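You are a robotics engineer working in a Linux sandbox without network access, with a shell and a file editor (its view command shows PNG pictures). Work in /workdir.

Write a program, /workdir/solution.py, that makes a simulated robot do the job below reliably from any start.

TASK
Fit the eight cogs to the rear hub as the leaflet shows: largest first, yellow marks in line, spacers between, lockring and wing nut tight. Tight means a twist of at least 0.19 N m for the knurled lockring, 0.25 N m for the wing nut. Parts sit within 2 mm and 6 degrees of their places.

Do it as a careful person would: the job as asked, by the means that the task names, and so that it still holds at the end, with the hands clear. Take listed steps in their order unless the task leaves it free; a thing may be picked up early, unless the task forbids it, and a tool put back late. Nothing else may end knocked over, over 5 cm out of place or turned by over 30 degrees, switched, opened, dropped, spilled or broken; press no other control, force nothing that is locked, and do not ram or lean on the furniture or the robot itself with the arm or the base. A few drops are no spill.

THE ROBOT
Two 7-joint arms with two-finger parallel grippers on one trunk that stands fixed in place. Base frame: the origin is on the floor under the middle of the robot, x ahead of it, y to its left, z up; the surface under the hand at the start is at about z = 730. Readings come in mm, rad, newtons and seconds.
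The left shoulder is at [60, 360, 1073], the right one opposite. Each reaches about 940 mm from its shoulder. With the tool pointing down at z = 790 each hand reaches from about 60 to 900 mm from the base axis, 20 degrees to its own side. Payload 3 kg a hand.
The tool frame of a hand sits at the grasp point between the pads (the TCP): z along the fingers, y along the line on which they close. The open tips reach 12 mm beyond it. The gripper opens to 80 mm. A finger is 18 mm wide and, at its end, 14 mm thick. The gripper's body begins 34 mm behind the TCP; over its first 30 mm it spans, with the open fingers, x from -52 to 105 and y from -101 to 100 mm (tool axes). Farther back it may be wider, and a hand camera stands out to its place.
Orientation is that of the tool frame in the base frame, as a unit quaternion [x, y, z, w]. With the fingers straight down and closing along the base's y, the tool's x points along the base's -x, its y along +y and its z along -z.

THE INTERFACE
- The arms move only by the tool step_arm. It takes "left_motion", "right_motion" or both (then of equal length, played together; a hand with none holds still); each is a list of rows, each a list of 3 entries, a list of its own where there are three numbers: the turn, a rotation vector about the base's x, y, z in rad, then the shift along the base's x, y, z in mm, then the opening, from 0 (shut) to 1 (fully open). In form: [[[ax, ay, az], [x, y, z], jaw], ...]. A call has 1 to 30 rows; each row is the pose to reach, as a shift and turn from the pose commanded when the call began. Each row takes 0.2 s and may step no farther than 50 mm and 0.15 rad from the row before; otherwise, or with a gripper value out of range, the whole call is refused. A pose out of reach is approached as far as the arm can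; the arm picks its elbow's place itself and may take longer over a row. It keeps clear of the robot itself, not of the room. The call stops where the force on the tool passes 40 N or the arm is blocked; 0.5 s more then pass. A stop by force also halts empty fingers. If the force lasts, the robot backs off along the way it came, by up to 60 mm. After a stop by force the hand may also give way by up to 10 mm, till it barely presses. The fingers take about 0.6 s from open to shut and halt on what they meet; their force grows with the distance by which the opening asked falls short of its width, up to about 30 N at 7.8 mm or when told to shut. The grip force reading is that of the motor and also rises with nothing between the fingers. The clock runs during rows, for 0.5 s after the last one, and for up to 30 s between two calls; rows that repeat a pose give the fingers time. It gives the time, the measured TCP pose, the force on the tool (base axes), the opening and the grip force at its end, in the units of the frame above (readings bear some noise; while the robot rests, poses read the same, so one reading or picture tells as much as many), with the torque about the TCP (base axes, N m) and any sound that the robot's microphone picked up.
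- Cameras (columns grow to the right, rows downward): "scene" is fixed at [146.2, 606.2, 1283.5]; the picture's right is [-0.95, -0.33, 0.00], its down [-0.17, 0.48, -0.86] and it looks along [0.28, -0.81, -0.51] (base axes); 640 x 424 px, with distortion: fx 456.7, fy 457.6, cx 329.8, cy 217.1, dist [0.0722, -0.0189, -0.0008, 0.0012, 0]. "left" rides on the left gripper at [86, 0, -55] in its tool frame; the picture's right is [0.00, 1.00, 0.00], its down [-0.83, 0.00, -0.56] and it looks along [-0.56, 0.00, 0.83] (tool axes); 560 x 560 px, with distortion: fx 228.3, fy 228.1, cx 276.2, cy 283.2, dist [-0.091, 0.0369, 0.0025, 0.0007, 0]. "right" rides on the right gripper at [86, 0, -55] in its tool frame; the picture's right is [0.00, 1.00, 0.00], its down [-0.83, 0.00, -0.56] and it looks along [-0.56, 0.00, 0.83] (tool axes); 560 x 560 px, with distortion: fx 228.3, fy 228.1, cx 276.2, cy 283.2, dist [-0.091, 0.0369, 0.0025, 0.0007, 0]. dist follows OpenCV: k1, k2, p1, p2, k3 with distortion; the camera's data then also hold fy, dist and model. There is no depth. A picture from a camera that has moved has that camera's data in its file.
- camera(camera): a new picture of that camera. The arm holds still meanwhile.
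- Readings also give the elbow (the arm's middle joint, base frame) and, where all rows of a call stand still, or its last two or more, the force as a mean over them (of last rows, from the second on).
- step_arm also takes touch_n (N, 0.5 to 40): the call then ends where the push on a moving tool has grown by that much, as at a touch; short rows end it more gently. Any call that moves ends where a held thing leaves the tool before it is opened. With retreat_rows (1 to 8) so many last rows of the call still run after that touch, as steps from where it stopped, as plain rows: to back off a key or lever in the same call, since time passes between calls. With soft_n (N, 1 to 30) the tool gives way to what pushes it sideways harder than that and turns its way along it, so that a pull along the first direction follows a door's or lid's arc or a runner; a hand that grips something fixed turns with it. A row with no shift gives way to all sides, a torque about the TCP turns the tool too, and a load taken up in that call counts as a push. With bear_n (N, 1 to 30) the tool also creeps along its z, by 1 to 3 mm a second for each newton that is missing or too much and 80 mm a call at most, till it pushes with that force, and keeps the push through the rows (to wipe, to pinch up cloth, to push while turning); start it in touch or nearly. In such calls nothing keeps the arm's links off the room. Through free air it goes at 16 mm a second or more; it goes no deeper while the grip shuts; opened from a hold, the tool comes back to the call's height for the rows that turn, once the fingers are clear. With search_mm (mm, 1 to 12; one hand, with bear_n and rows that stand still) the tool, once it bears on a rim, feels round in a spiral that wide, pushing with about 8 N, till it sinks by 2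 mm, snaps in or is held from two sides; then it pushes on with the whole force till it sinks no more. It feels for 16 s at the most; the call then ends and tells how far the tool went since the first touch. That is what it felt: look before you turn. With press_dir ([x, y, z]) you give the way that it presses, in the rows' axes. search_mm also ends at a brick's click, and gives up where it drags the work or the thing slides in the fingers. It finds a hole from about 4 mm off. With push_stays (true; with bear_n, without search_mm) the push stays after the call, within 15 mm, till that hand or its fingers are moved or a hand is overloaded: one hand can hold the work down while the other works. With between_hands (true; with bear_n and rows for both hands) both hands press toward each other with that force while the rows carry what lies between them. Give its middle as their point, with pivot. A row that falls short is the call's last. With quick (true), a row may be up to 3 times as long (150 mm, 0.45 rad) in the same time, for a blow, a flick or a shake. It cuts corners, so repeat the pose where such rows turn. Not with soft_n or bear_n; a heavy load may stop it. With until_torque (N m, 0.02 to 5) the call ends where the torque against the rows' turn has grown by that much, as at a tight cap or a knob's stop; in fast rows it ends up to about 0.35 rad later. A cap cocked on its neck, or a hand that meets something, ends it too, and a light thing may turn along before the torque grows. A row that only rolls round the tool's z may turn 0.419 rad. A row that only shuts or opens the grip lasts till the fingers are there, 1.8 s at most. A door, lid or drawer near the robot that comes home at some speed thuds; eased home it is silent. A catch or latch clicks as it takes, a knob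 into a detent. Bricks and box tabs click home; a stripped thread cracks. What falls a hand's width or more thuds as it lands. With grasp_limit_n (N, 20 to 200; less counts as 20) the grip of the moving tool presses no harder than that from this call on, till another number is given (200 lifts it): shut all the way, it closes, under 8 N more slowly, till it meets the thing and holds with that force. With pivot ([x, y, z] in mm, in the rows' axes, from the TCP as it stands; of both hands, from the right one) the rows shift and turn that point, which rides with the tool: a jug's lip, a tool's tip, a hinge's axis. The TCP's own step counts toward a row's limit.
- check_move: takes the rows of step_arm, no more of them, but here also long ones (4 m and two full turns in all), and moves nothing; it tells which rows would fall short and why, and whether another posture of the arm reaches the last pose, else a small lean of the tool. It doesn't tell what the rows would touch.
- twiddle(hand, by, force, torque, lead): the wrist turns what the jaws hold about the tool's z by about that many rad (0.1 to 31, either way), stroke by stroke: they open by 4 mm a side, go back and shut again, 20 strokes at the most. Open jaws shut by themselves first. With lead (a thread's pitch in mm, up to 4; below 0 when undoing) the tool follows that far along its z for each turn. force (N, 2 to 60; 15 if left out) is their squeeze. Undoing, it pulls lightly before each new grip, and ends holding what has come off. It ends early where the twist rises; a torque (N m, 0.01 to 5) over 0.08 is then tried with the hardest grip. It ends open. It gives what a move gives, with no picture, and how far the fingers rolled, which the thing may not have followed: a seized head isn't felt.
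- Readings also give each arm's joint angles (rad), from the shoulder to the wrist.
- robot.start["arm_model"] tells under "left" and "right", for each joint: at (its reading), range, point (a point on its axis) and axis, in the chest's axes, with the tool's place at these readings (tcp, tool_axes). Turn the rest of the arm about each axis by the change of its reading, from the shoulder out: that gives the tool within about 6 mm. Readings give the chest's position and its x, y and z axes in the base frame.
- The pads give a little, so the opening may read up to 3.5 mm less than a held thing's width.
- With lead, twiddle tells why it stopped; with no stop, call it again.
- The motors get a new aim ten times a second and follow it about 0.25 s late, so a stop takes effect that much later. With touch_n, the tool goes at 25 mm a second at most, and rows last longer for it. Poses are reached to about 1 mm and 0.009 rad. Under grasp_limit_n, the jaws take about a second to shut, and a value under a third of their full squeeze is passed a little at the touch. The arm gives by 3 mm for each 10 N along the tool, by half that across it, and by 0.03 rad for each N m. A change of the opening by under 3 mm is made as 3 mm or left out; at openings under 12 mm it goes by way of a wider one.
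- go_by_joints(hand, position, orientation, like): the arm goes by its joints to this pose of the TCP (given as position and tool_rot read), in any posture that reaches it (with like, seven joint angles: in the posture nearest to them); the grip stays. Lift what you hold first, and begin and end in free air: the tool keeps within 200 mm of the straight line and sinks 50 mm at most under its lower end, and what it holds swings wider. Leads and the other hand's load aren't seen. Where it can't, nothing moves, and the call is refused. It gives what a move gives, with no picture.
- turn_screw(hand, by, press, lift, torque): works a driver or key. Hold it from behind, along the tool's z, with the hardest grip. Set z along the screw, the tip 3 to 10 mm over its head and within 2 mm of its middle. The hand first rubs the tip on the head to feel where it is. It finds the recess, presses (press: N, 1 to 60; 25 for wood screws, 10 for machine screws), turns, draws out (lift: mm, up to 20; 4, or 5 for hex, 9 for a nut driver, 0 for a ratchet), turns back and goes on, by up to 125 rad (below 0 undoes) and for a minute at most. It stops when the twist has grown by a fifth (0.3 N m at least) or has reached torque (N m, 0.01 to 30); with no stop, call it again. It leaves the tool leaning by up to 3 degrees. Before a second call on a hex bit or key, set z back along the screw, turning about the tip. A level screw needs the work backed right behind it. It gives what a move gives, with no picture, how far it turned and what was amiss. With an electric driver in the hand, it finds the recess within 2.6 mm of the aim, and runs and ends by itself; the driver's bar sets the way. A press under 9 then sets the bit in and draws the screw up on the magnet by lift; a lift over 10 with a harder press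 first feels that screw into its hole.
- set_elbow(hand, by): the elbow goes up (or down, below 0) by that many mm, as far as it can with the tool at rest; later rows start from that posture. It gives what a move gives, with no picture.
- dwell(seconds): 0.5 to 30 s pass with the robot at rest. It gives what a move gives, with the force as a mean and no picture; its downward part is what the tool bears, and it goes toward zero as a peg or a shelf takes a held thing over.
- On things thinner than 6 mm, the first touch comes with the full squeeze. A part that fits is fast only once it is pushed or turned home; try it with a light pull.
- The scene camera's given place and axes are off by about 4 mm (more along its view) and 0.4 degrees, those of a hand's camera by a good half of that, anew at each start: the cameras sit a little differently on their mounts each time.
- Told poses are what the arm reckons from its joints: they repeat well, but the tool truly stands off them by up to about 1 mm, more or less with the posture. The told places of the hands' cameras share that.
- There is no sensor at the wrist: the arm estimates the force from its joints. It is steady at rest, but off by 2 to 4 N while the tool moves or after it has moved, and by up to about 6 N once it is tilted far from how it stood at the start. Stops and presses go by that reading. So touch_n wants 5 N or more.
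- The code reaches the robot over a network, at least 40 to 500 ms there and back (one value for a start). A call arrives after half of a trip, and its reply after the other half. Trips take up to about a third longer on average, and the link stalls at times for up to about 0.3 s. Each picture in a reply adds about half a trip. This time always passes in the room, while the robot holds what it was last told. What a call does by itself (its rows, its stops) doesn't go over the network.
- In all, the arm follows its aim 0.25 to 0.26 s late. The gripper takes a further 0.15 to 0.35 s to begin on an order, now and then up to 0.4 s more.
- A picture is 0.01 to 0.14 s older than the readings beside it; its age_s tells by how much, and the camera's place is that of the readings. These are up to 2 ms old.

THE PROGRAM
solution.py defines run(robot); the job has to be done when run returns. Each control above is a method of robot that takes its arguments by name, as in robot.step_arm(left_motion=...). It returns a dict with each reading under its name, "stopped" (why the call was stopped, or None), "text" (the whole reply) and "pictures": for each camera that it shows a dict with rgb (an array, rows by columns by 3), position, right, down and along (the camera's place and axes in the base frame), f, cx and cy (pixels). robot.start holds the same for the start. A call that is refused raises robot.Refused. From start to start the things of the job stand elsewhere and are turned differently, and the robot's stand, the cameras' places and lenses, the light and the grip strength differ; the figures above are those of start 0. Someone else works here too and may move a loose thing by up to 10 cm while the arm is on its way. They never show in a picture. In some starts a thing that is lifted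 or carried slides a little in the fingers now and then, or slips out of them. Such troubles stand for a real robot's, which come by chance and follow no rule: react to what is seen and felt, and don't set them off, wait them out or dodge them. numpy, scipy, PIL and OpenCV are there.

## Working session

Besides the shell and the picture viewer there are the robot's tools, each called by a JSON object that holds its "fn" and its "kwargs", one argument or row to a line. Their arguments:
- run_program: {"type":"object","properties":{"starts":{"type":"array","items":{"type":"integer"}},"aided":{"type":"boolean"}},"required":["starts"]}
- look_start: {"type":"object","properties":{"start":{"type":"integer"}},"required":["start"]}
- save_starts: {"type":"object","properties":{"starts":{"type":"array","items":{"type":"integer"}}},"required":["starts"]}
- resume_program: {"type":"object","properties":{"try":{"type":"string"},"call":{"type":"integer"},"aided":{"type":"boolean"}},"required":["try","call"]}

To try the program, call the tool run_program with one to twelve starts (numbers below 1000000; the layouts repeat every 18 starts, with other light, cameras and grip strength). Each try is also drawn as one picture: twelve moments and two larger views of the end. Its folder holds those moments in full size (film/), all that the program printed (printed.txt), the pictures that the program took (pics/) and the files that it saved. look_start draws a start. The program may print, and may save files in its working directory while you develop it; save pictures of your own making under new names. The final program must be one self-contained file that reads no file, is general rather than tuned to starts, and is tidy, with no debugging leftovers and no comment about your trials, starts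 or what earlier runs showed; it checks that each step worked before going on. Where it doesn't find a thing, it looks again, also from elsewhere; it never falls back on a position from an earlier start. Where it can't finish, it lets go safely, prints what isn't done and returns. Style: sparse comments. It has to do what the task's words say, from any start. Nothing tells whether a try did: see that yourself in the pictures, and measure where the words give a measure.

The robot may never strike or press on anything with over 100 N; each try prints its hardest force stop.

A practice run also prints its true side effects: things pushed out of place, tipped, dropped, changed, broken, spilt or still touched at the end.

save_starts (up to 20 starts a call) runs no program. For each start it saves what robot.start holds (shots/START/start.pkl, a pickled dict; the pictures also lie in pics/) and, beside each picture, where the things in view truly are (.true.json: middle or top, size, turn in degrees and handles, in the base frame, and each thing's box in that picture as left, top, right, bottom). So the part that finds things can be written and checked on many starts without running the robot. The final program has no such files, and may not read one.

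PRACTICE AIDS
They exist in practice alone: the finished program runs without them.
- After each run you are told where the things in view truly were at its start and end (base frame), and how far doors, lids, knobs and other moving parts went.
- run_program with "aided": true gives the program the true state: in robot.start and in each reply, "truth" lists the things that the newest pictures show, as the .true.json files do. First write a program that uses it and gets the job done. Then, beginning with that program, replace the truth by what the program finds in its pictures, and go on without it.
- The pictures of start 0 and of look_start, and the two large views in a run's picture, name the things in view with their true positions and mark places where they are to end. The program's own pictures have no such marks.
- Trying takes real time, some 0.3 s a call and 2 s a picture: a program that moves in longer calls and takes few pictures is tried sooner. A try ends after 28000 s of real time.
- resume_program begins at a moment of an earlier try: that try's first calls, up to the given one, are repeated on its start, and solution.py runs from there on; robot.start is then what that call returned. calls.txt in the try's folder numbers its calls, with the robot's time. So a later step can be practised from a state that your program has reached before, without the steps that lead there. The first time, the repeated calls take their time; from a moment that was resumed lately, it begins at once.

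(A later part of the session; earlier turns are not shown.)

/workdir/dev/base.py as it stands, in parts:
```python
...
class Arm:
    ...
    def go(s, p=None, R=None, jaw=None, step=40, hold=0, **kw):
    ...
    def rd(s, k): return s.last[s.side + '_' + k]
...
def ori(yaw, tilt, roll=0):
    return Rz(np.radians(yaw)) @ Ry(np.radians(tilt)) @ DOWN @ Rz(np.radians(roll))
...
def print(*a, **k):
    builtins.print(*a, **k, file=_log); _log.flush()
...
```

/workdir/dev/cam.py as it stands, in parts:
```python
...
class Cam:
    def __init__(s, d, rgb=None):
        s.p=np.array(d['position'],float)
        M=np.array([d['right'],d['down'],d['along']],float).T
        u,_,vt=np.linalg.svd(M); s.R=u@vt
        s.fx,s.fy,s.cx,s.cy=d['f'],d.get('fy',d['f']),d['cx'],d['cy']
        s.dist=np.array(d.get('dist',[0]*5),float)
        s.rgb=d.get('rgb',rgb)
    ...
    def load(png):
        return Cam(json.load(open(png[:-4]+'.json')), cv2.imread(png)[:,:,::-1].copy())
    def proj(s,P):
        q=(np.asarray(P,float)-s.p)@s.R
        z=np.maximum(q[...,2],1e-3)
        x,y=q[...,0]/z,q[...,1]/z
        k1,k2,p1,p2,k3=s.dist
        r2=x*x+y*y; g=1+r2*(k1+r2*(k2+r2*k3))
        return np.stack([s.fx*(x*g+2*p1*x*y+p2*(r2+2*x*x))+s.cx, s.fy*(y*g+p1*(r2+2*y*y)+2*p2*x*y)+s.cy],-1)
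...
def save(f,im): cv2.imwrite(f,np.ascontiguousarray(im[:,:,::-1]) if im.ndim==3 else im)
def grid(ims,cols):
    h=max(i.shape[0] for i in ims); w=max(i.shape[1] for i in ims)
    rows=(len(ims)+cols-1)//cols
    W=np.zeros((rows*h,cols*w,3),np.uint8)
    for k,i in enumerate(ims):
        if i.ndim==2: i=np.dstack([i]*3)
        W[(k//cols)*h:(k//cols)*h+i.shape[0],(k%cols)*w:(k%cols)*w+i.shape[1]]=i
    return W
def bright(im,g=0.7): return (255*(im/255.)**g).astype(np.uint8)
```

View /tmp/m.png

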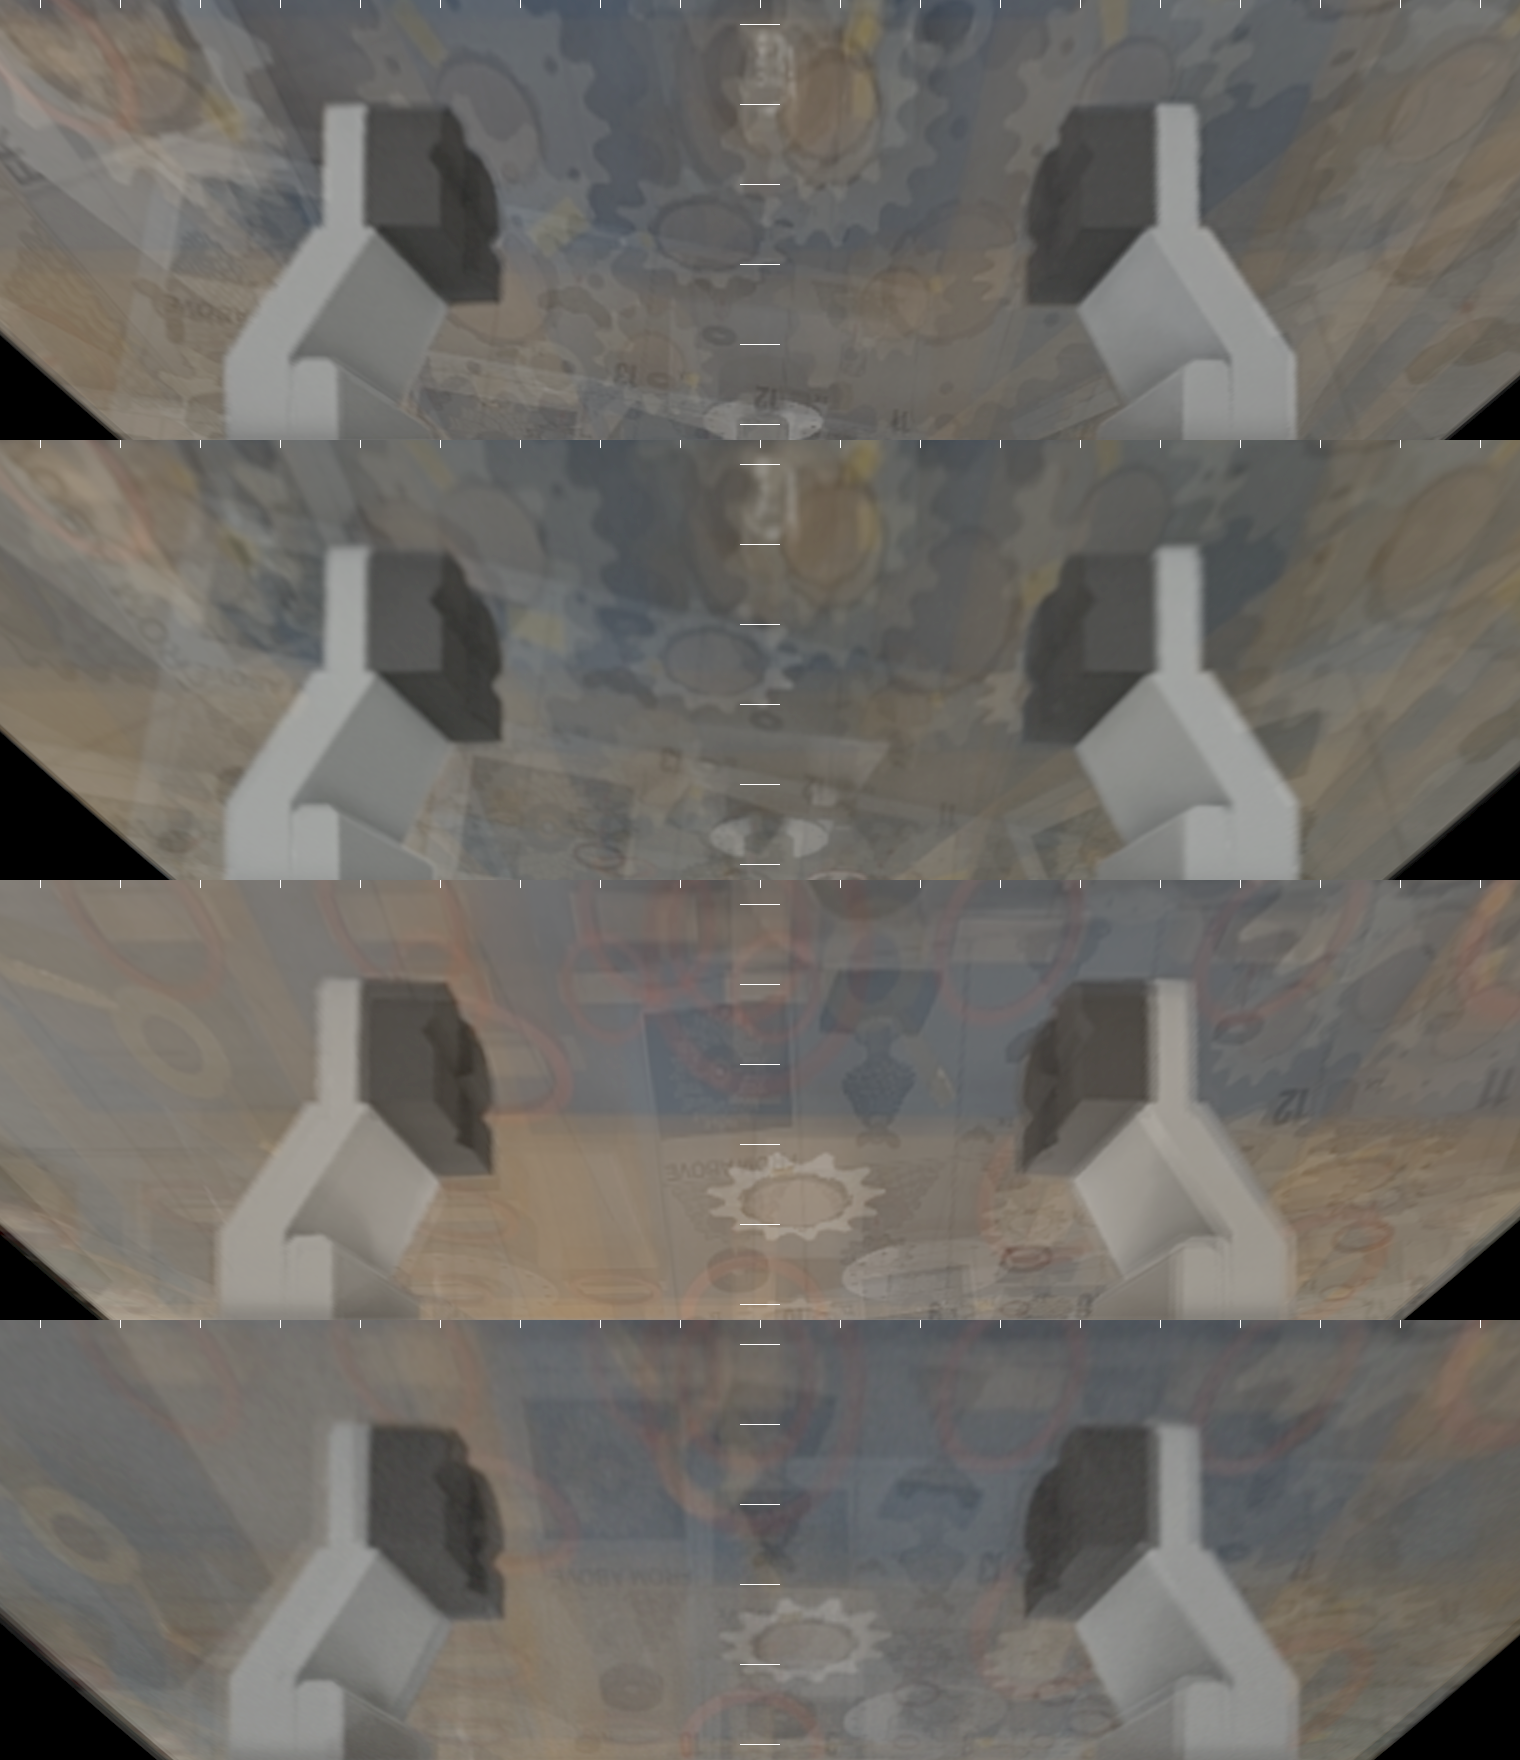

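```bash
cd /workdir; mkdir -p src; cat > src/a_head.py <<'E'
"""Fit eight cogs, their spacers, the lockring, sleeve, washer and wing nut to a rear hub."""
from functools import cached_property, lru_cache
from itertools import product

import cv2
import numpy as np
from scipy.spatial.transform import Rotation

X, Y, Z = np.eye(3)
UPRIGHT = np.eye(3)
DOWN = np.diag([-1.0, 1.0, -1.0])


def turn(axis, degrees):
    return Rotation.from_rotvec(np.radians(degrees) * np.asarray(axis, float)).as_matrix()


def rotvec(R):
    return Rotation.from_matrix(R).as_rotvec()


def aim(yaw, tilt=0.0, roll=0.0):
    """Tool axes: fingers down, with the wrist leaning by tilt toward yaw."""
    return turn(Z, yaw) @ turn(Y, tilt) @ DOWN @ turn(Z, roll)


def unit(v):
    return v / (np.linalg.norm(v, axis=-1, keepdims=True) + 1e-12)


def wrap(degrees, period=360.0):
    return (degrees + period / 2) % period - period / 2


def heading(v):
    return np.degrees(np.arctan2(v[1], v[0]))


def lean(R):
    return np.degrees(np.arccos(np.clip(R[2, 2], -1, 1)))


def apart(a, b):
    return float(np.hypot(a[0] - b[0], a[1] - b[1]))


def raised(p, z):
    return np.array([p[0], p[1], z], float)


def lattice(*axes):
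    return np.array(list(product(*axes)), float)


def span(half, step):
    return np.arange(-half, half + step / 2, step)


class Pose:
    def __init__(self, p, R=UPRIGHT):
        self.p, self.R = np.array(p, float), R

    def __matmul__(self, other):
        return Pose(self.p + self.R @ other.p, self.R @ other.R)

    def inverse(self):
        return Pose(-self.p @ self.R, self.R.T)

    def place(self, points):
        return self.p + np.asarray(points, float) @ self.R.T

    def moved(self, shift):
        return Pose(self.p + shift, self.R)

    @property
    def yaw(self):
        return heading(self.R[:, 0])
E
cat > src/b_vision.py <<'E'


# ---------------------------------------------------------------- pictures

class View:
    """A picture with the pose of its camera."""

    def __init__(self, picture, pose, rgb=None):
        self.picture, self.pose = picture, pose
        self.rgb = picture['rgb'] if rgb is None else rgb
        self.free = np.ones(self.rgb.shape[:2], np.float32)
        self.solids = []

    def project(self, points):
        lens = self.picture
        k1, k2, p1, p2, k3 = lens['dist']
        q = ((points - self.pose.p) @ self.pose.R).astype(np.float32)
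        depth = np.maximum(q[..., 2], 1.0)
        x, y = np.clip(q[..., 0] / depth, -3, 3), np.clip(q[..., 1] / depth, -3, 3)
        r2 = x * x + y * y
        gain = 1 + r2 * (k1 + r2 * (k2 + r2 * k3))
        u = lens['f'] * (x * gain + 2 * p1 * x * y + p2 * (r2 + 2 * x * x)) + lens['cx'] - 0.5
        v = lens['fy'] * (y * gain + p1 * (r2 + 2 * y * y) + 2 * p2 * x * y) + lens['cy'] - 0.5
        return np.stack([u, v], -1).astype(np.float32)

    @cached_property
    def tone(self):
        return cv2.GaussianBlur(np.sqrt(self.rgb.astype(np.float32) * 255), (0, 0), 0.7)

    @cached_property
    def grain(self):
        return edge_field(self.tone)

    def sees(self, points):
        """1 where neither the frame, the hand nor a known upright cylinder hides a point."""
        seen = sample(self.free, self.project(points)[None])[0] > 0.99
        ray = self.pose.p - points
        level = ray[:, :2]
        for centre, radius, low, high in self.solids:
            first, last = (np.clip((z - points[:, 2]) / ray[:, 2], 0, 1) for z in (low, high))
            offset = centre[:2] - points[:, :2]
            t = np.clip((offset * level).sum(1) / ((level * level).sum(1) + 1e-9), first, last)
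            gap = np.linalg.norm(offset - t[:, None] * level, axis=1)
            seen &= (gap > radius - 0.3) | (points[:, 2] > high - 0.3)
        return seen.astype(np.float32)


def sample(image, uv, how=cv2.INTER_LINEAR):
    uv = np.asarray(uv, np.float32)
    return cv2.remap(image, uv[..., 0], uv[..., 1], how, borderMode=cv2.BORDER_CONSTANT)


def edge_field(tone, floor=4.0):
    """Edge direction as a doubled angle, near length 1 on any clear edge."""
    gx, gy = cv2.Sobel(tone, -1, 1, 0, scale=0.125), cv2.Sobel(tone, -1, 0, 1, scale=0.125)
    xx, yy, xy = (cv2.GaussianBlur(np.einsum('ijk,ijk->ij', a, b), (0, 0), 0.8)
                  for a, b in ((gx, gx), (gy, gy), (gx, gy)))
    return np.dstack([xx - yy, 2 * xy]) / (xx + yy + floor ** 2)[..., None]


class Outline:
    """Edge points of a model, their tangents (material on the left) and the wall under each."""

    def __init__(self, points, tangents, wall=0.0):
        self.points, self.tangents = points, tangents
        self.wall = np.zeros(len(points)) + wall

    def __add__(self, other):
        return Outline(np.vstack([self.points, other.points]), np.vstack([self.tangents, other.tangents]),
                       np.hstack([self.wall, other.wall]))

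    def __getitem__(self, which):
        return Outline(self.points[which], self.tangents[which], self.wall[which])

    def at(self, pose):
        return Outline(pose.place(self.points), self.tangents @ pose.R.T, self.wall)


def join(outlines):
    return sum(outlines[1:], outlines[0])


def arc(radius, angles, z=0.0, wall=0.0, hole=False):
    """Edge at radius(angle), or at a fixed radius, round the z axis."""
    def point(a):
        r = radius(a) if callable(radius) else radius
        return np.stack([r * np.cos(a), r * np.sin(a), z + 0 * a], -1)
    return Outline(point(angles), unit(point(angles + 1e-4) - point(angles - 1e-4)) * (-1 if hole else 1), wall)


def circle(radius, z=0.0, wall=0.0, hole=False):
    return arc(radius, np.linspace(0, 2 * np.pi, int(16 + 2.5 * radius), endpoint=False), z, wall, hole)


def line(a, b, count, wall=0.0):
    a, b = np.array(a, float), np.array(b, float)
    return Outline(np.linspace(a, b, count), np.tile(unit(b - a), (count, 1)), wall)


def trace(view, outline, up):
    """Where an outline lies in a picture: pixels, normals and how far each can be trusted."""
    uv = view.project(outline.points)
    along = unit(view.project(outline.points + 0.3 * outline.tangents) - uv)
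    sight = view.pose.p - outline.points
    facing = np.maximum((np.cross(outline.tangents, up) * sight).sum(1), 0)
    wall = facing * outline.wall * view.picture['f'] / (sight * sight).sum(1)
    trust = 1 / (1 + (wall / 0.5) ** 2) + 0.4 * np.clip((wall - 3) / 2, 0, 1)
    return uv, np.stack([along[:, 1], -along[:, 0]], 1), trust * view.sees(outline.points)


def match(view, outline, pose, shifts=np.zeros((1, 3))):
    """For each shift of the pose, the share of the outline that lies on edges of the right direction."""
    placed = outline.at(pose)
    _, normal, trust = trace(view, placed, pose.R[:, 2])
    want = np.stack([normal[:, 0] ** 2 - normal[:, 1] ** 2, 2 * normal[:, 0] * normal[:, 1]], 1)
    found = sample(view.grain, view.project(placed.points + shifts[:, None]))
    return np.einsum('snk,nk->s', found, want * trust[:, None]) / max(trust.sum(), 0.2 * len(trust))


def hunt(view, outline, poses, shifts):
    """The best of all shifts of all poses."""
    sparse = outline[::1 + len(outline.points) // 150]
    scores = np.array([match(view, sparse, pose, shifts) for pose in poses])
    i, k = np.unravel_index(scores.argmax(), scores.shape)
    return poses[i].moved(shifts[k])


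def nearest_edges(view, uv, normal, reach):
    steps = span(reach + 1, 0.25)
    across = np.stack([-normal[:, 1], normal[:, 0]], 1)
    profile = sum(sample(view.tone, (uv + k * across)[:, None] + steps[:, None] * normal[:, None], cv2.INTER_CUBIC)
                  for k in (-0.7, 0, 0.7)) / 3
    slope = np.linalg.norm(profile[:, 4:] - profile[:, :-4], axis=2)
    before, here, after = slope[:, :-2], slope[:, 1:-1], slope[:, 2:]
    steps = steps[3:-3]
    peaks = np.where((here >= before) & (here > after), here, 0)
    best = np.arange(len(uv)), np.argmax(peaks * np.exp(-0.5 * (steps / reach) ** 2), 1)
    bend = np.minimum(before[best] - 2 * here[best] + after[best], -1e-6)
    return steps[best[1]] + 0.25 * np.clip(0.5 * (before[best] - after[best]) / bend, -1, 1), peaks[best]


def fit(views, outline, pose, slack, reaches=(3, 2, 1.5, 1.5)):
    """Pull a pose onto the edges. slack: how far it may be off in x, y, z (mm) and about them (degrees)."""
    slack = np.array(slack, float) + 1e-4
    gone = np.zeros(6)
    for reach in reaches:
        placed = outline.at(pose)
        lever = placed.points - pose.p
        moves = list(np.eye(3)) + [np.radians(np.cross(axis, lever)) for axis in np.eye(3)]
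        slopes, gaps, weights = [], [], []
        for view in views:
            uv, normal, trust = trace(view, placed, pose.R[:, 2])
            gap, strength = nearest_edges(view, uv, normal, reach)
            slopes.append(np.stack([((view.project(placed.points + 0.2 * move) - uv) * normal).sum(1) / 0.2
                                    for move in moves], 1))
            gaps.append(gap)
            weights.append(trust * np.minimum(strength / 10, 1) ** 2)
        slopes, gaps, weights = np.vstack(slopes), np.hstack(gaps), np.hstack(weights)
        step = np.zeros(6)
        for power in (1, 1, 2, 2, 2):
            weighed = slopes.T * (weights / (1 + ((gaps - slopes @ step) / (0.3 * reach)) ** 2) ** power)
            step = np.linalg.solve(weighed @ slopes + np.diag(slack ** -2), weighed @ gaps - gone / slack ** 2)
        gone += step
        pose = Pose(pose.p + step[:3], Rotation.from_rotvec(np.radians(step[3:])).as_matrix() @ pose.R)
    return pose


def finger_outline(width):
    edges = []
    for side in (-1, 1):
        def at(x, y, z):
            return x, side * (width / 2 + y), z
        edges += [line(at(8.75, 9.4, -4), at(8.75, 9.4, 9), 24), line(at(8.75, 14.6, -4), at(8.75, 14.6, 9), 12),
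                  line(at(8.75, 10.2, 10), at(8.75, 13.8, 10), 10), line(at(8.75, 17, -7), at(8.75, 26, -20.2), 12),
                  line(at(7, 8.5, -5.5), at(-7, 8.5, -5.5), 24)]
    return join(edges)


class Eye:
    """A hand camera, set right on its mount by the look of the hand's own fingers."""

    def __init__(self, picture, tool):
        self.told = tool.inverse() @ self.told_pose(picture)
        self.mount = self.told

    @staticmethod
    def told_pose(picture):
        axes = np.array([picture['right'], picture['down'], picture['along']], float).T
        return Pose(picture['position'], Rotation.from_matrix(axes).as_matrix())

    def calibrate(self, pictures, width):
        view = View(pictures[0], self.told, np.mean([p['rgb'] for p in pictures], 0))
        fingers = finger_outline(width)
        shifts = lattice(span(5, 0.7), span(5, 0.7), span(10, 1.5)) @ self.told.R.T
        seen = fit([view], fingers, hunt(view, fingers, [Pose([0, 0, 0])], shifts), (9, 9, 9, 0, 0, 0))
        self.mount = self.told.moved(-seen.p)
        return match(view, fingers, seen)[0]

    def view(self, picture, width):
        tool = self.told_pose(picture) @ self.told.inverse()
        view = View(picture, tool @ self.mount)
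        view.tool = tool
        view.free[:4] = view.free[-4:] = view.free[:, :4] = view.free[:, -4:] = 0
        half = width / 2
        shapes = [lattice((-25, 25), span(100, 25), (-36, -60))]
        for side in (-1, 1):
            tip, knee = (lattice((-9.5, 9.5), side * (half + np.array(y)), z)
                         for y, z in (((-0.5, 15.5), (-6.5, 11)), ((14, 28), (-21, -36))))
            shapes += [tip, np.vstack([lattice((-9.5, 9.5), side * (half + np.array([8, 17])), (-5,)), knee])]
        for shape in shapes:
            corners = np.round(view.project(tool.place(shape))).astype(np.int32)
            cv2.fillConvexPoly(view.free, cv2.convexHull(corners), 0)
        return view
E
cat > dev/load.py <<'E'
import glob,sys,pickle,json,os
sys.path.insert(0,'/workdir/dev')
for _f in sorted(glob.glob('/workdir/src/[a-y]_*.py')): exec(compile(open(_f).read(),_f,'exec'))
from cam import save,grid,bright
np.set_printoptions(suppress=True,linewidth=200,precision=2)
STARTS=(18,20,21,22,24,26,29,31,34,35)
COGS={21:(-35,215,-80),19:(-140,310,-115),17:(80,215,-60),16:(80,320,-105),15:(-148,200,-90),14:(-35,325,-70),13:(80,120,-125),12:(-35,112,-75)}
SP=[(-80,-125),(70,-125),(-5,-165),(70,-205),(-5,-245),(70,-285),(-5,-325)]
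def loadpic(png):
    d=json.load(open(png[:-4]+'.json')); d['rgb']=cv2.imread(png)[:,:,::-1].copy(); return d
def start_eyes(n):
    st=pickle.load(open(f'/workdir/shots/{n%18}/start.pkl','rb'))
    return st,{s:Eye(st['pictures'][s],Pose(st[s+'_position'],Rotation.from_quat(st[s+'_tool_rot']).as_matrix())) for s in('left','right')}
def dataset(n):
    d=pickle.load(open(f'/workdir/runs/018_start{n}/views.pkl','rb')); st,eyes=start_eyes(n); d['eyes']=eyes; d['q']={}
    for s,e in eyes.items():
        V=[v for v in d['views'] if v['side']==s]
        d['q'][s]=e.calibrate([v['pic'] for v in V[:3]],V[0]['width'])
    d['V']=[eyes[v['side']].view(v['pic'],v['width']) for v in d['views']]
    return d
def overlay(view,placed,up=Z,scale=3,pad=12,box=None,g=0.6):
    uv,n,w=trace(view,placed,up)
    lo=np.clip(uv.min(0)-pad,0,540).astype(int); hi=np.clip(uv.max(0)+pad,20,560).astype(int)
    if box is not None: m=np.clip((lo+hi)//2,box//2,560-box//2); lo,hi=m-box//2,m+box//2
    im=cv2.resize(bright(view.rgb[lo[1]:hi[1],lo[0]:hi[0]],g),None,fx=scale,fy=scale,interpolation=cv2.INTER_CUBIC)
    for a,ww in zip(uv,w): cv2.circle(im,tuple(((a-lo+.5)*scale).astype(int).tolist()),1,(0,255,0) if ww>0.3 else (255,0,255) if ww>0 else (0,0,255),-1)
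    return im
E
cat > /tmp/t.py <<'E'
exec(open('/workdir/dev/load.py').read())
import time
res=pickle.load(open('/tmp/bundle.pkl','rb')); E=[]; ims=[]; RES=[]
for n in STARTS:
    t=time.time(); d=dataset(n)
    for s,e in d['eyes'].items():
        x=res[n,s]; v=[v for v in d['views'] if v['side']==s][0]
        # where the bundle camera would see the TCP vs where mine does
        from cam import Cam
        c=Cam(v['pic']); tool=e.told_pose(v['pic'])@e.told.inverse()
        c.p=c.p+c.R@x[:3]; c.R=c.R@Rotation.from_rotvec(x[3:6]/300).as_matrix(); c.fx*=1+x[6]/100; c.fy*=1+x[6]/100; c.cx+=x[7]; c.cy+=x[8]; c.dist=c.dist+[x[9]/100,0,0,0,0]
        w=e.view(v['pic'],80); P=tool.place([[0,-40,7],[0,40,7]]); a,b=c.proj(P),w.project(P)
        err=np.r_[(a-b).mean(0)*0.46,((a[1,0]-a[0,0])/(b[1,0]-b[0,0])-1)*105]; E.append(err)
        print(n,s[0],'q %.2f'%d['q'][s],(e.mount.p-e.told.p)@e.told.R,'err',err,e.told.p)
        V=[u['pic']['rgb'] for u in d['views'] if u['side']==s][:3]; m=View(v['pic'],e.mount,np.mean(V,0)); o=finger_outline(v['width']); uv,nn,_=trace(m,o,Z); g,st=nearest_edges(m,uv,nn,1.5); RES.append(g)
    if n in(26,22): w=d['V'][1]; w.rgb=(w.rgb*(0.6+0.4*w.free[...,None])).astype(np.uint8); w.free[:]=1; ims.append(overlay(w,finger_outline(80).at(w.tool),pad=50))
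print(np.mean(E,0),np.std(E,0),time.time()-t); r=np.median(RES,0); print([round(float(a.mean()),2) for a in np.split(r,np.cumsum([24,12,10,12,24]*2)[:-1])])
save('/tmp/m.png',grid(ims,1))
E
python3 /tmp/t.py
```

```text
18 l q 0.89 [-0.09 -0.78  5.26] err [ 0.08 -0.28  0.14] [ 85.59   0.07 -55.27]
18 r q 0.95 [0.74 1.72 1.66] err [ 1.23  0.57 -0.83] [ 86.7  -0.8 -53.7]
20 l q 0.92 [-0.44  0.36  1.03] err [-0.43 -0.71  0.05] [ 85.6   -0.07 -55.6 ]
20 r q 0.95 [ 0.61  1.22 -2.03] err [-0.24  1.18  0.17] [ 84.89   0.59 -53.64]
21 l q 0.94 [ 1.02 -1.68  5.84] err [-0.5  -0.36  0.17] [ 85.6   0.2 -55.1]
21 r q 0.94 [-1.7   1.25 -2.  ] err [-0.73  1.19 -0.13] [ 85.9   1.1 -53.7]
22 l q 0.91 [ 0.48 -0.33  1.43] err [ 0.43 -1.01  0.33] [ 85.39  -0.1  -55.47]
22 r q 0.96 [0.47 2.62 0.03] err [ 2.74 -0.17  1.03] [ 85.11  -0.7  -53.63]
24 l q 0.91 [-0.94 -2.62 -2.36] err [-0.19 -0.56  0.51] [ 85.59   0.16 -55.37]
24 r q 0.95 [-1.99  0.27 -3.14] err [-1.39  0.7  -0.03] [ 86.1   1.  -53.8]
26 l q 0.94 [ 1.77  0.29 -3.7 ] err [-0.05 -0.89  0.41] [ 85.2   0.1 -55.5]
26 r q 0.94 [ 0.57 -1.25  1.5 ] err [-0.63 -0.46  1.78] [ 84.1   -0.13 -53.3 ]
29 l q 0.94 [ 2.24 -1.02  1.99] err [ 0.19 -1.06  0.09] [ 85.3  -0.3 -55.6]
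29 r q 0.95 [1.7  1.46 1.59] err [0.9  0.58 0.37] [ 84.3   -1.03 -53.37]
31 l q 0.92 [0.06 0.68 0.4 ] err [-0.25 -0.5   0.1 ] [ 85.7    0.27 -55.2 ]
31 r q 0.95 [2.21 2.5  1.54] err [-1.09  1.52 -0.12] [ 86.31   0.47 -53.43]
34 l q 0.94 [-0.16  0.65  2.45] err [ 0.03 -0.26  0.36] [ 85.6   -0.27 -55.2 ]
34 r q 0.96 [-0.67 -1.23 -3.33] err [-1.26  0.22  1.29] [ 84.4   0.  -53.6]
35 l q 0.94 [-0.36  1.66  5.74] err [ 0.3  -0.34  0.08] [ 85.89   0.04 -55.17]
35 r q 0.96 [ 2.27 -0.86 -3.12] err [0.52 1.72 0.48] [ 86.4   -0.93 -53.3 ]
[-0.02  0.05  0.31] [0.91 0.83 0.54] 0.10724592208862305
[0.15, -0.04, 0.22, 0.2, 0.04, -0.11, 0.02, -0.22, -0.17, -0.07]
```

View /tmp/m.png

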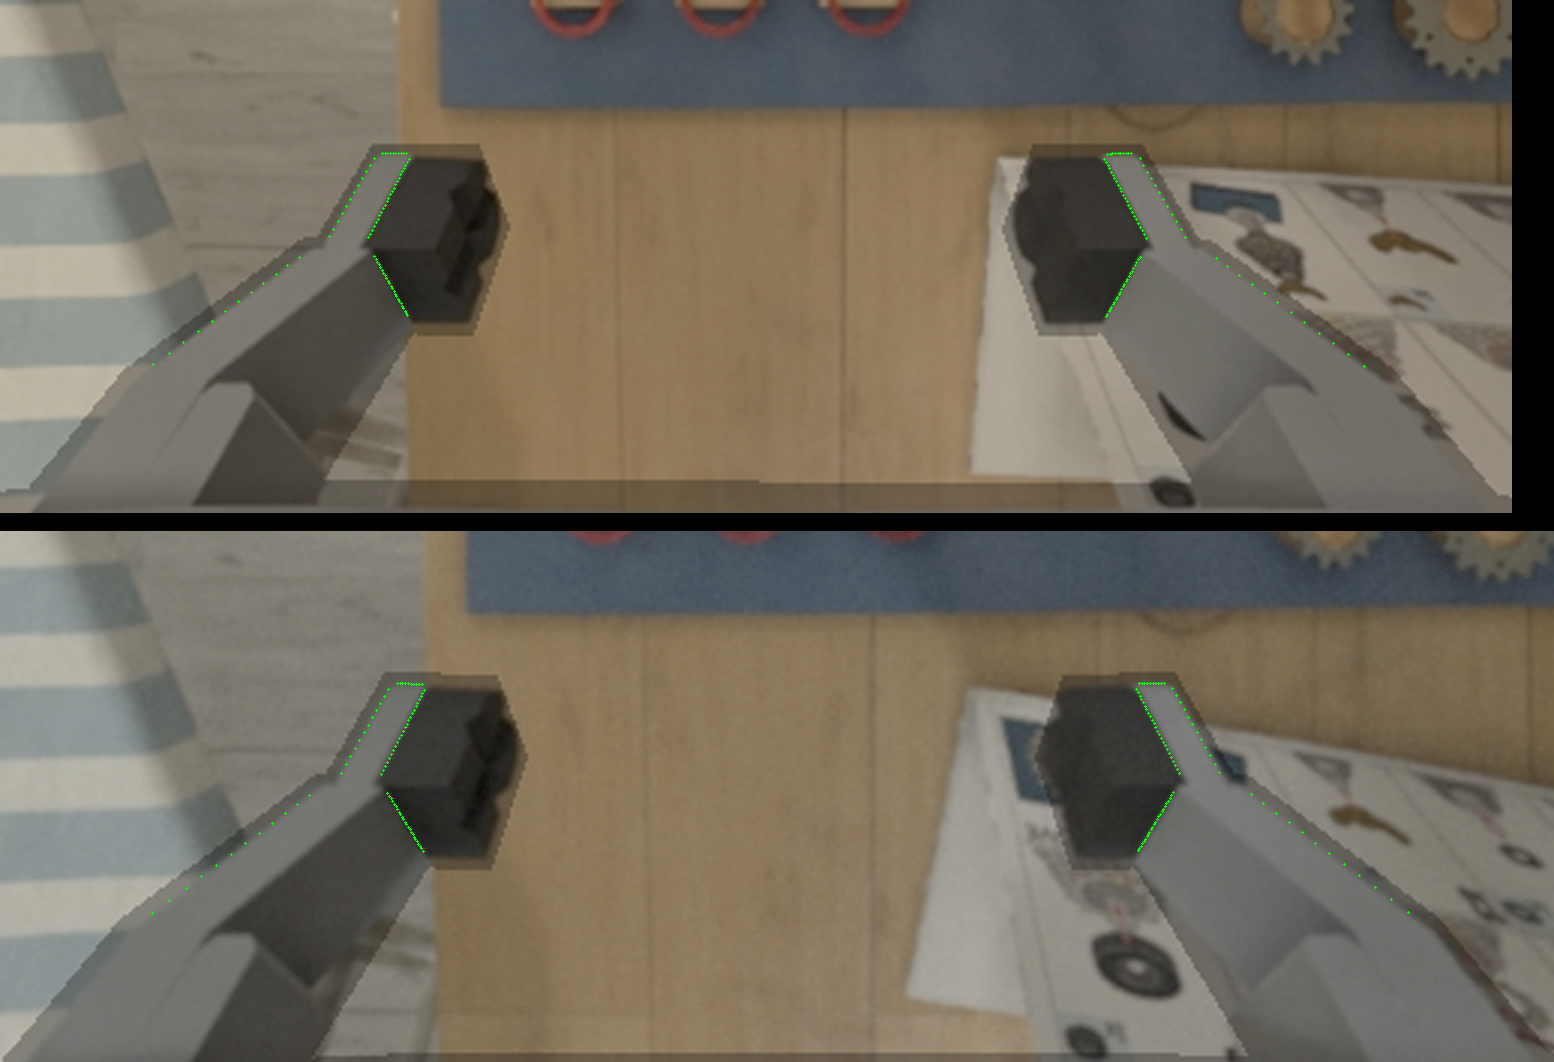

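```bash
cd /workdir; cat > /tmp/t.py <<'E'
exec(open('/workdir/dev/load.py').read())
for n in (18,22,26):
    d=pickle.load(open(f'/workdir/runs/018_start{n}/views.pkl','rb')); st,eyes=start_eyes(n)
    for s in('left','right'):
        print(n,s,'start',eyes[s].told.p,np.degrees(rotvec(eyes[s].told.R)))
        for v in d['views']:
            if v['side']==s:
                m=Pose(*v['pose']).inverse()@Eye.told_pose(v['pic']); print('   ',v['tag'].ljust(7),m.p,np.degrees(rotvec(m.R)),v['pic'].get('age_s'))
print({k:x for k,x in v['pic'].items() if k!='rgb'})
print(json.load(open('/workdir/runs/018_start26/pics/000_right.json')), st['right_position'],st['right_tool_rot'],{k:x for k,x in st['pictures']['right'].items() if k!='rgb'})
E
python3 /tmp/t.py
```

```text
18 left start [ 85.59   0.07 -55.27] [-26.82 -26.77  87.05]
    high    [ 86.11   0.39 -55.57] [-26.69 -26.76  87.07] 0.139
    mid     [ 86.05   0.49 -54.88] [-26.78 -26.86  87.06] 0.114
    mid     [ 86.35   0.14 -54.71] [-26.73 -26.85  87.1 ] 0.117
    hub34   [ 86.09   0.55 -55.23] [-26.79 -26.7   87.25] 0.136
    cog12   [ 86.18   0.26 -55.3 ] [-26.94 -26.65  87.14] 0.132
    cog21   [ 85.37   0.33 -55.8 ] [-26.82 -26.89  87.06] 0.134
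    sleeve  [ 85.79  -0.1  -55.25] [-26.82 -26.77  86.98] 0.139
18 right start [ 86.7  -0.8 -53.7] [-26.84 -26.82  86.93]
    high    [ 85.34   1.13 -53.34] [-26.7  -26.91  87.02] 0.13
    mid     [ 85.35   1.18 -53.67] [-26.72 -26.75  87.04] 0.139
    mid     [ 85.32   1.43 -53.45] [-26.69 -26.68  87.04] 0.137
    hub0    [ 85.51   1.15 -53.32] [-26.72 -26.88  86.97] 0.127
    ring    [ 86.11   1.15 -53.52] [-26.74 -26.89  86.95] 0.139
    washer  [ 85.78   1.05 -54.14] [-26.61 -26.86  87.09] 0.135
    spacer  [ 85.91  -0.4  -52.69] [-26.83 -26.8   87.05] 0.131
    nut     [ 86.04  -0.47 -52.92] [-26.71 -27.07  87.06] 0.117
22 left start [ 85.39  -0.1  -55.47] [-26.79 -26.87  87.13]
    high    [ 85.8    0.51 -55.48] [-26.74 -26.78  86.96] 0.081
    mid     [ 85.58  -0.71 -55.5 ] [-26.85 -26.71  87.07] 0.085
    mid     [ 86.19   0.26 -55.3 ] [-26.6  -26.82  87.09] 0.067
    hub34   [ 85.71   0.39 -54.9 ] [-26.82 -26.76  86.93] 0.067
    cog12   [ 86.23  -0.59 -55.19] [-27.   -26.7   87.06] 0.066
    cog21   [ 85.84   0.01 -55.49] [-26.82 -26.78  87.  ] 0.071
22 right start [ 85.11  -0.7  -53.63] [-26.86 -26.99  87.09]
    high    [ 85.22   0.75 -54.  ] [-26.7  -26.8   87.05] 0.075
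    mid     [ 84.94   0.65 -54.31] [-26.73 -26.85  87.06] 0.079
    mid     [ 84.5    0.75 -54.24] [-26.68 -26.59  87.07] 0.094
    hub0    [ 85.21   1.1  -53.5 ] [-26.73 -26.75  86.97] 0.07
    ring    [ 84.91  -0.13 -53.13] [-26.8  -26.75  87.04] 0.093
    washer  [ 84.8    0.48 -53.6 ] [-26.69 -26.81  87.08] 0.089
    spacer  [ 85.48   1.21 -53.21] [-26.89 -26.84  87.09] 0.076
    nut     [ 86.12   1.04 -53.47] [-26.56 -26.92  87.1 ] 0.095
    sleeve  [ 85.89   1.01 -53.29] [-26.75 -26.92  87.01] 0.091
26 left start [ 85.2   0.1 -55.5] [-26.87 -26.78  87.05]
    high    [ 85.8    0.69 -54.72] [-26.82 -26.7   87.1 ] 0.021
    mid     [ 86.13  -0.21 -54.86] [-26.84 -26.7   87.13] 0.035
    mid     [ 86.1    0.19 -55.  ] [-26.81 -26.71  87.12] 0.04
    hub34   [ 85.98   0.37 -55.14] [-26.9  -26.7   87.08] 0.047
    cog12   [ 86.4    0.08 -55.08] [-27.03 -26.87  87.12] 0.041
    cog21   [ 85.44   0.29 -55.45] [-26.66 -26.79  87.41] 0.026
    sleeve  [ 85.94   0.15 -55.01] [-26.91 -26.9   87.03] 0.044
26 right start [ 84.1   -0.13 -53.3 ] [-26.84 -26.75  87.13]
    high    [ 86.23  -0.32 -53.1 ] [-26.81 -26.87  87.06] 0.046
    mid     [ 86.02  -0.02 -53.1 ] [-26.71 -26.78  87.07] 0.027
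    mid     [ 86.01  -0.77 -53.13] [-27.02 -26.63  87.07] 0.047
    hub0    [ 86.59  -0.33 -53.75] [-26.82 -26.58  87.1 ] 0.031
    ring    [ 86.7   -0.35 -53.9 ] [-26.85 -26.82  87.11] 0.028
    washer  [ 86.69   0.16 -53.97] [-26.62 -26.9   87.12] 0.047
    spacer  [ 85.19  -1.66 -53.52] [-26.86 -26.83  86.95] 0.027
    nut     [ 84.74  -0.96 -54.29] [-26.56 -26.84  87.19] 0.023
{'position': array([491. ,  72.1, 923.2]), 'right': array([-1.,  0.,  0.]), 'down': array([0.  , 1.  , 0.01]), 'along': array([-0.  ,  0.01, -1.  ]), 'f': 228.3, 'cx': 276.2, 'cy': 283.2, 'fy': 228.1, 'dist': array([-0.09,  0.04,  0.  ,  0.  ,  0.  ]), 'model': 'radial', 'age_s': 0.044}
{'position': [459.5, -198.1, 1071.4], 'right': [-0.0001, 1.0, 0.0006], 'down': [0.8272, -0.0003, 0.5618], 'along': [0.5618, 0.0006, -0.8272], 'f': 228.3, 'cx': 276.2, 'cy': 283.2, 'fy': 228.1, 'dist': [-0.091, 0.0369, 0.0025, 0.0007, 0], 'model': 'radial', 'age_s': 0.021} [533.6, -170.9, 1044.9] [-0.001, 1.0, 0.0, 0.0] {'position': array([ 449.5, -171.2, 1098.2]), 'right': array([-0.,  1.,  0.]), 'down': array([0.83, 0.  , 0.56]), 'along': array([ 0.56,  0.  , -0.83]), 'f': 228.3, 'cx': 276.2, 'cy': 283.2, 'fy': 228.1, 'dist': array([-0.09,  0.04,  0.  ,  0.  ,  0.  ]), 'model': 'radial', 'age_s': 0.046}
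```

```bash
cd /workdir; cp dev/base.py solution.py; cat >> solution.py <<'E'
def run(robot):
    L, R = Arm(robot, 'left'), Arm(robot, 'right')
    np.set_printoptions(precision=2)
    def rel(A, pic):
        p, Q = A.pose(); M = np.array([pic['right'], pic['down'], pic['along']]).T
        return np.array(pic['position']) - p - Q @ [86, 0, -55], np.degrees(Rot.from_matrix(Q.T @ M).as_rotvec())
    for A, sg in ((R, -1), (L, 1)):
        print(A.side, 'start', rel(A, robot.start['pictures'][A.side]))
        for p, Q in (([480, sg * 100, 1000], ori(0, 0)), ([480, sg * 100, 980], ori(0, 0)), ([480, sg * 100, 980], ori(sg * 80, 34)), ([480, sg * 160, 980], ori(sg * 80, 34)), ([400, sg * 360, 950], ori(sg * 80, 34)), ([480, sg * 300, 1000], ori(0, 0))):
            o = A.go(p, Q); p0 = A.pose()[0]; t0 = o['time_s']; q0 = np.array(A.rd('joint angles'))
            c = robot.camera(camera=A.side); a = c['pictures'][A.side]
            A.last = robot.dwell(seconds=1); p1 = A.pose()[0]
            b = robot.camera(camera=A.side)['pictures'][A.side]
            print(p0 - p, p1 - p0, np.array(b['position']) - a['position'], np.array(A.rd('joint angles')) - q0, 'cam-tool', *rel(A, b), round(A.last['time_s'] - t0, 2))
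    print(c.keys(), c['text'])
    o = robot.check_move(right_motion=[[[0, 0, 0], [-150, 0, -200], 1], [[0, 0, -1.6], [-250, 0, 0], 1]]); print(o)
    q = R.rd('joint angles'); t0 = R.last['time_s']
    o = robot.go_by_joints(hand='right', position=[480, -250, 1000], orientation=Rot.from_matrix(ori(-90, 34)).as_quat().tolist(), like=q); print(o['text'], o['time_s'] - t0)
E
```

```text
(no output)
```

{"fn": "run_program", "kwargs": {
  "starts": [0,26],
  "aided": true
}}

```text
start 0: the program ran to its end; ended at 55 s after 50 calls; force stops 0; side effects: none; picture: runs/019_start0/film.png
truly, at the start (base frame, mm): twenty-one tooth cog middle [445.0, 50.0, 762.0], turned -80.0 degrees; cog spacer middle [550.0, -290.0, 756.0], turned -90.0 degrees; nineteen tooth cog middle [340.0, 145.0, 762.0], turned -115.0 degrees; cog spacer middle [550.0, -370.0, 756.0], turned -90.0 degrees; seventeen tooth cog middle [560.0, 50.0, 762.0], turned -60.0 degrees; cog spacer middle [550.0, -450.0, 756.0], turned -90.0 degrees; sixteen tooth cog middle [560.0, 155.0, 762.0], turned -105.0 degrees; cog spacer middle [475.0, -330.0, 756.0], turned -90.0 degrees; fifteen tooth cog middle [332.0, 35.0, 762.0], turned -90.0 degrees; cog spacer middle [475.0, -410.0, 756.0], turned -90.0 degrees; fourteen tooth cog middle [445.0, 160.0, 762.0], turned -70.0 degrees; cog spacer middle [475.0, -490.0, 756.0], turned -90.0 degrees; thirteen tooth cog middle [560.0, -45.0, 762.0], turned -125.0 degrees; cog spacer middle [400.0, -290.0, 756.0], turned -90.0 degrees; twelve tooth cog middle [445.0, -53.0, 762.0], turned -75.0 degrees; axle sleeve middle [309.0, -126.0, 748.0], turned 16.0 degrees
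truly, at the end (base frame, mm): twenty-one tooth cog middle [445.0, 50.0, 762.0], turned -80.0 degrees; cog spacer middle [550.0, -290.0, 756.0], turned -90.0 degrees; nineteen tooth cog middle [340.0, 145.0, 762.0], turned -115.0 degrees; cog spacer middle [550.0, -370.0, 756.0], turned -90.0 degrees; seventeen tooth cog middle [560.0, 50.0, 762.0], turned -60.0 degrees; cog spacer middle [550.0, -450.0, 756.0], turned -90.0 degrees; sixteen tooth cog middle [560.0, 155.0, 762.0], turned -105.0 degrees; cog spacer middle [475.0, -330.0, 756.0], turned -90.0 degrees; fifteen tooth cog middle [332.0, 35.0, 762.0], turned -90.0 degrees; cog spacer middle [475.0, -410.0, 756.0], turned -90.0 degrees; fourteen tooth cog middle [445.0, 160.0, 762.0], turned -70.0 degrees; cog spacer middle [475.0, -490.0, 756.0], turned -90.0 degrees; thirteen tooth cog middle [560.0, -45.0, 762.0], turned -125.0 degrees; cog spacer middle [400.0, -290.0, 756.0], turned -90.0 degrees; twelve tooth cog middle [445.0, -53.0, 762.0], turned -75.0 degrees; axle sleeve middle [309.0, -126.0, 748.0], turned 16.0 degrees

start 26: the program ran to its end; ended at 58 s after 50 calls; force stops 0; side effects: none; picture: runs/019_start26/film.png
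truly, at the start (base frame, mm): twenty-one tooth cog middle [445.0, 150.0, 762.0], turned -80.0 degrees; cog spacer middle [550.0, -190.0, 756.0], turned -90.0 degrees; nineteen tooth cog middle [340.0, 245.0, 762.0], turned -115.0 degrees; cog spacer middle [550.0, -270.0, 756.0], turned -90.0 degrees; seventeen tooth cog middle [560.0, 150.0, 762.0], turned -60.0 degrees; cog spacer middle [550.0, -350.0, 756.0], turned -90.0 degrees; sixteen tooth cog middle [560.0, 255.0, 762.0], turned -105.0 degrees; cog spacer middle [475.0, -230.0, 756.0], turned -90.0 degrees; fifteen tooth cog middle [332.0, 135.0, 762.0], turned -90.0 degrees; cog spacer middle [475.0, -310.0, 756.0], turned -90.0 degrees; fourteen tooth cog middle [445.0, 260.0, 762.0], turned -70.0 degrees; cog spacer middle [475.0, -390.0, 756.0], turned -90.0 degrees; thirteen tooth cog middle [560.0, 55.0, 762.0], turned -125.0 degrees; cog spacer middle [400.0, -190.0, 756.0], turned -90.0 degrees; twelve tooth cog middle [445.0, 47.0, 762.0], turned -75.0 degrees; axle sleeve middle [491.0, 113.0, 748.0], turned -179.0 degrees
truly, at the end (base frame, mm): twenty-one tooth cog middle [445.0, 150.0, 762.0], turned -80.0 degrees; cog spacer middle [550.0, -190.0, 756.0], turned -90.0 degrees; nineteen tooth cog middle [340.0, 245.0, 762.0], turned -115.0 degrees; cog spacer middle [550.0, -270.0, 756.0], turned -90.0 degrees; seventeen tooth cog middle [560.0, 150.0, 762.0], turned -60.0 degrees; cog spacer middle [550.0, -350.0, 756.0], turned -90.0 degrees; sixteen tooth cog middle [560.0, 255.0, 762.0], turned -105.0 degrees; cog spacer middle [475.0, -230.0, 756.0], turned -90.0 degrees; fifteen tooth cog middle [332.0, 135.0, 762.0], turned -90.0 degrees; cog spacer middle [475.0, -310.0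, 756.0], turned -90.0 degrees; fourteen tooth cog middle [445.0, 260.0, 762.0], turned -70.0 degrees; cog spacer middle [475.0, -390.0, 756.0], turned -90.0 degrees; thirteen tooth cog middle [560.0, 55.0, 762.0], turned -125.0 degrees; cog spacer middle [400.0, -190.0, 756.0], turned -90.0 degrees; twelve tooth cog middle [445.0, 47.0, 762.0], turned -75.0 degrees; axle sleeve middle [491.0, 113.0, 748.0], turned -179.0 degrees
```

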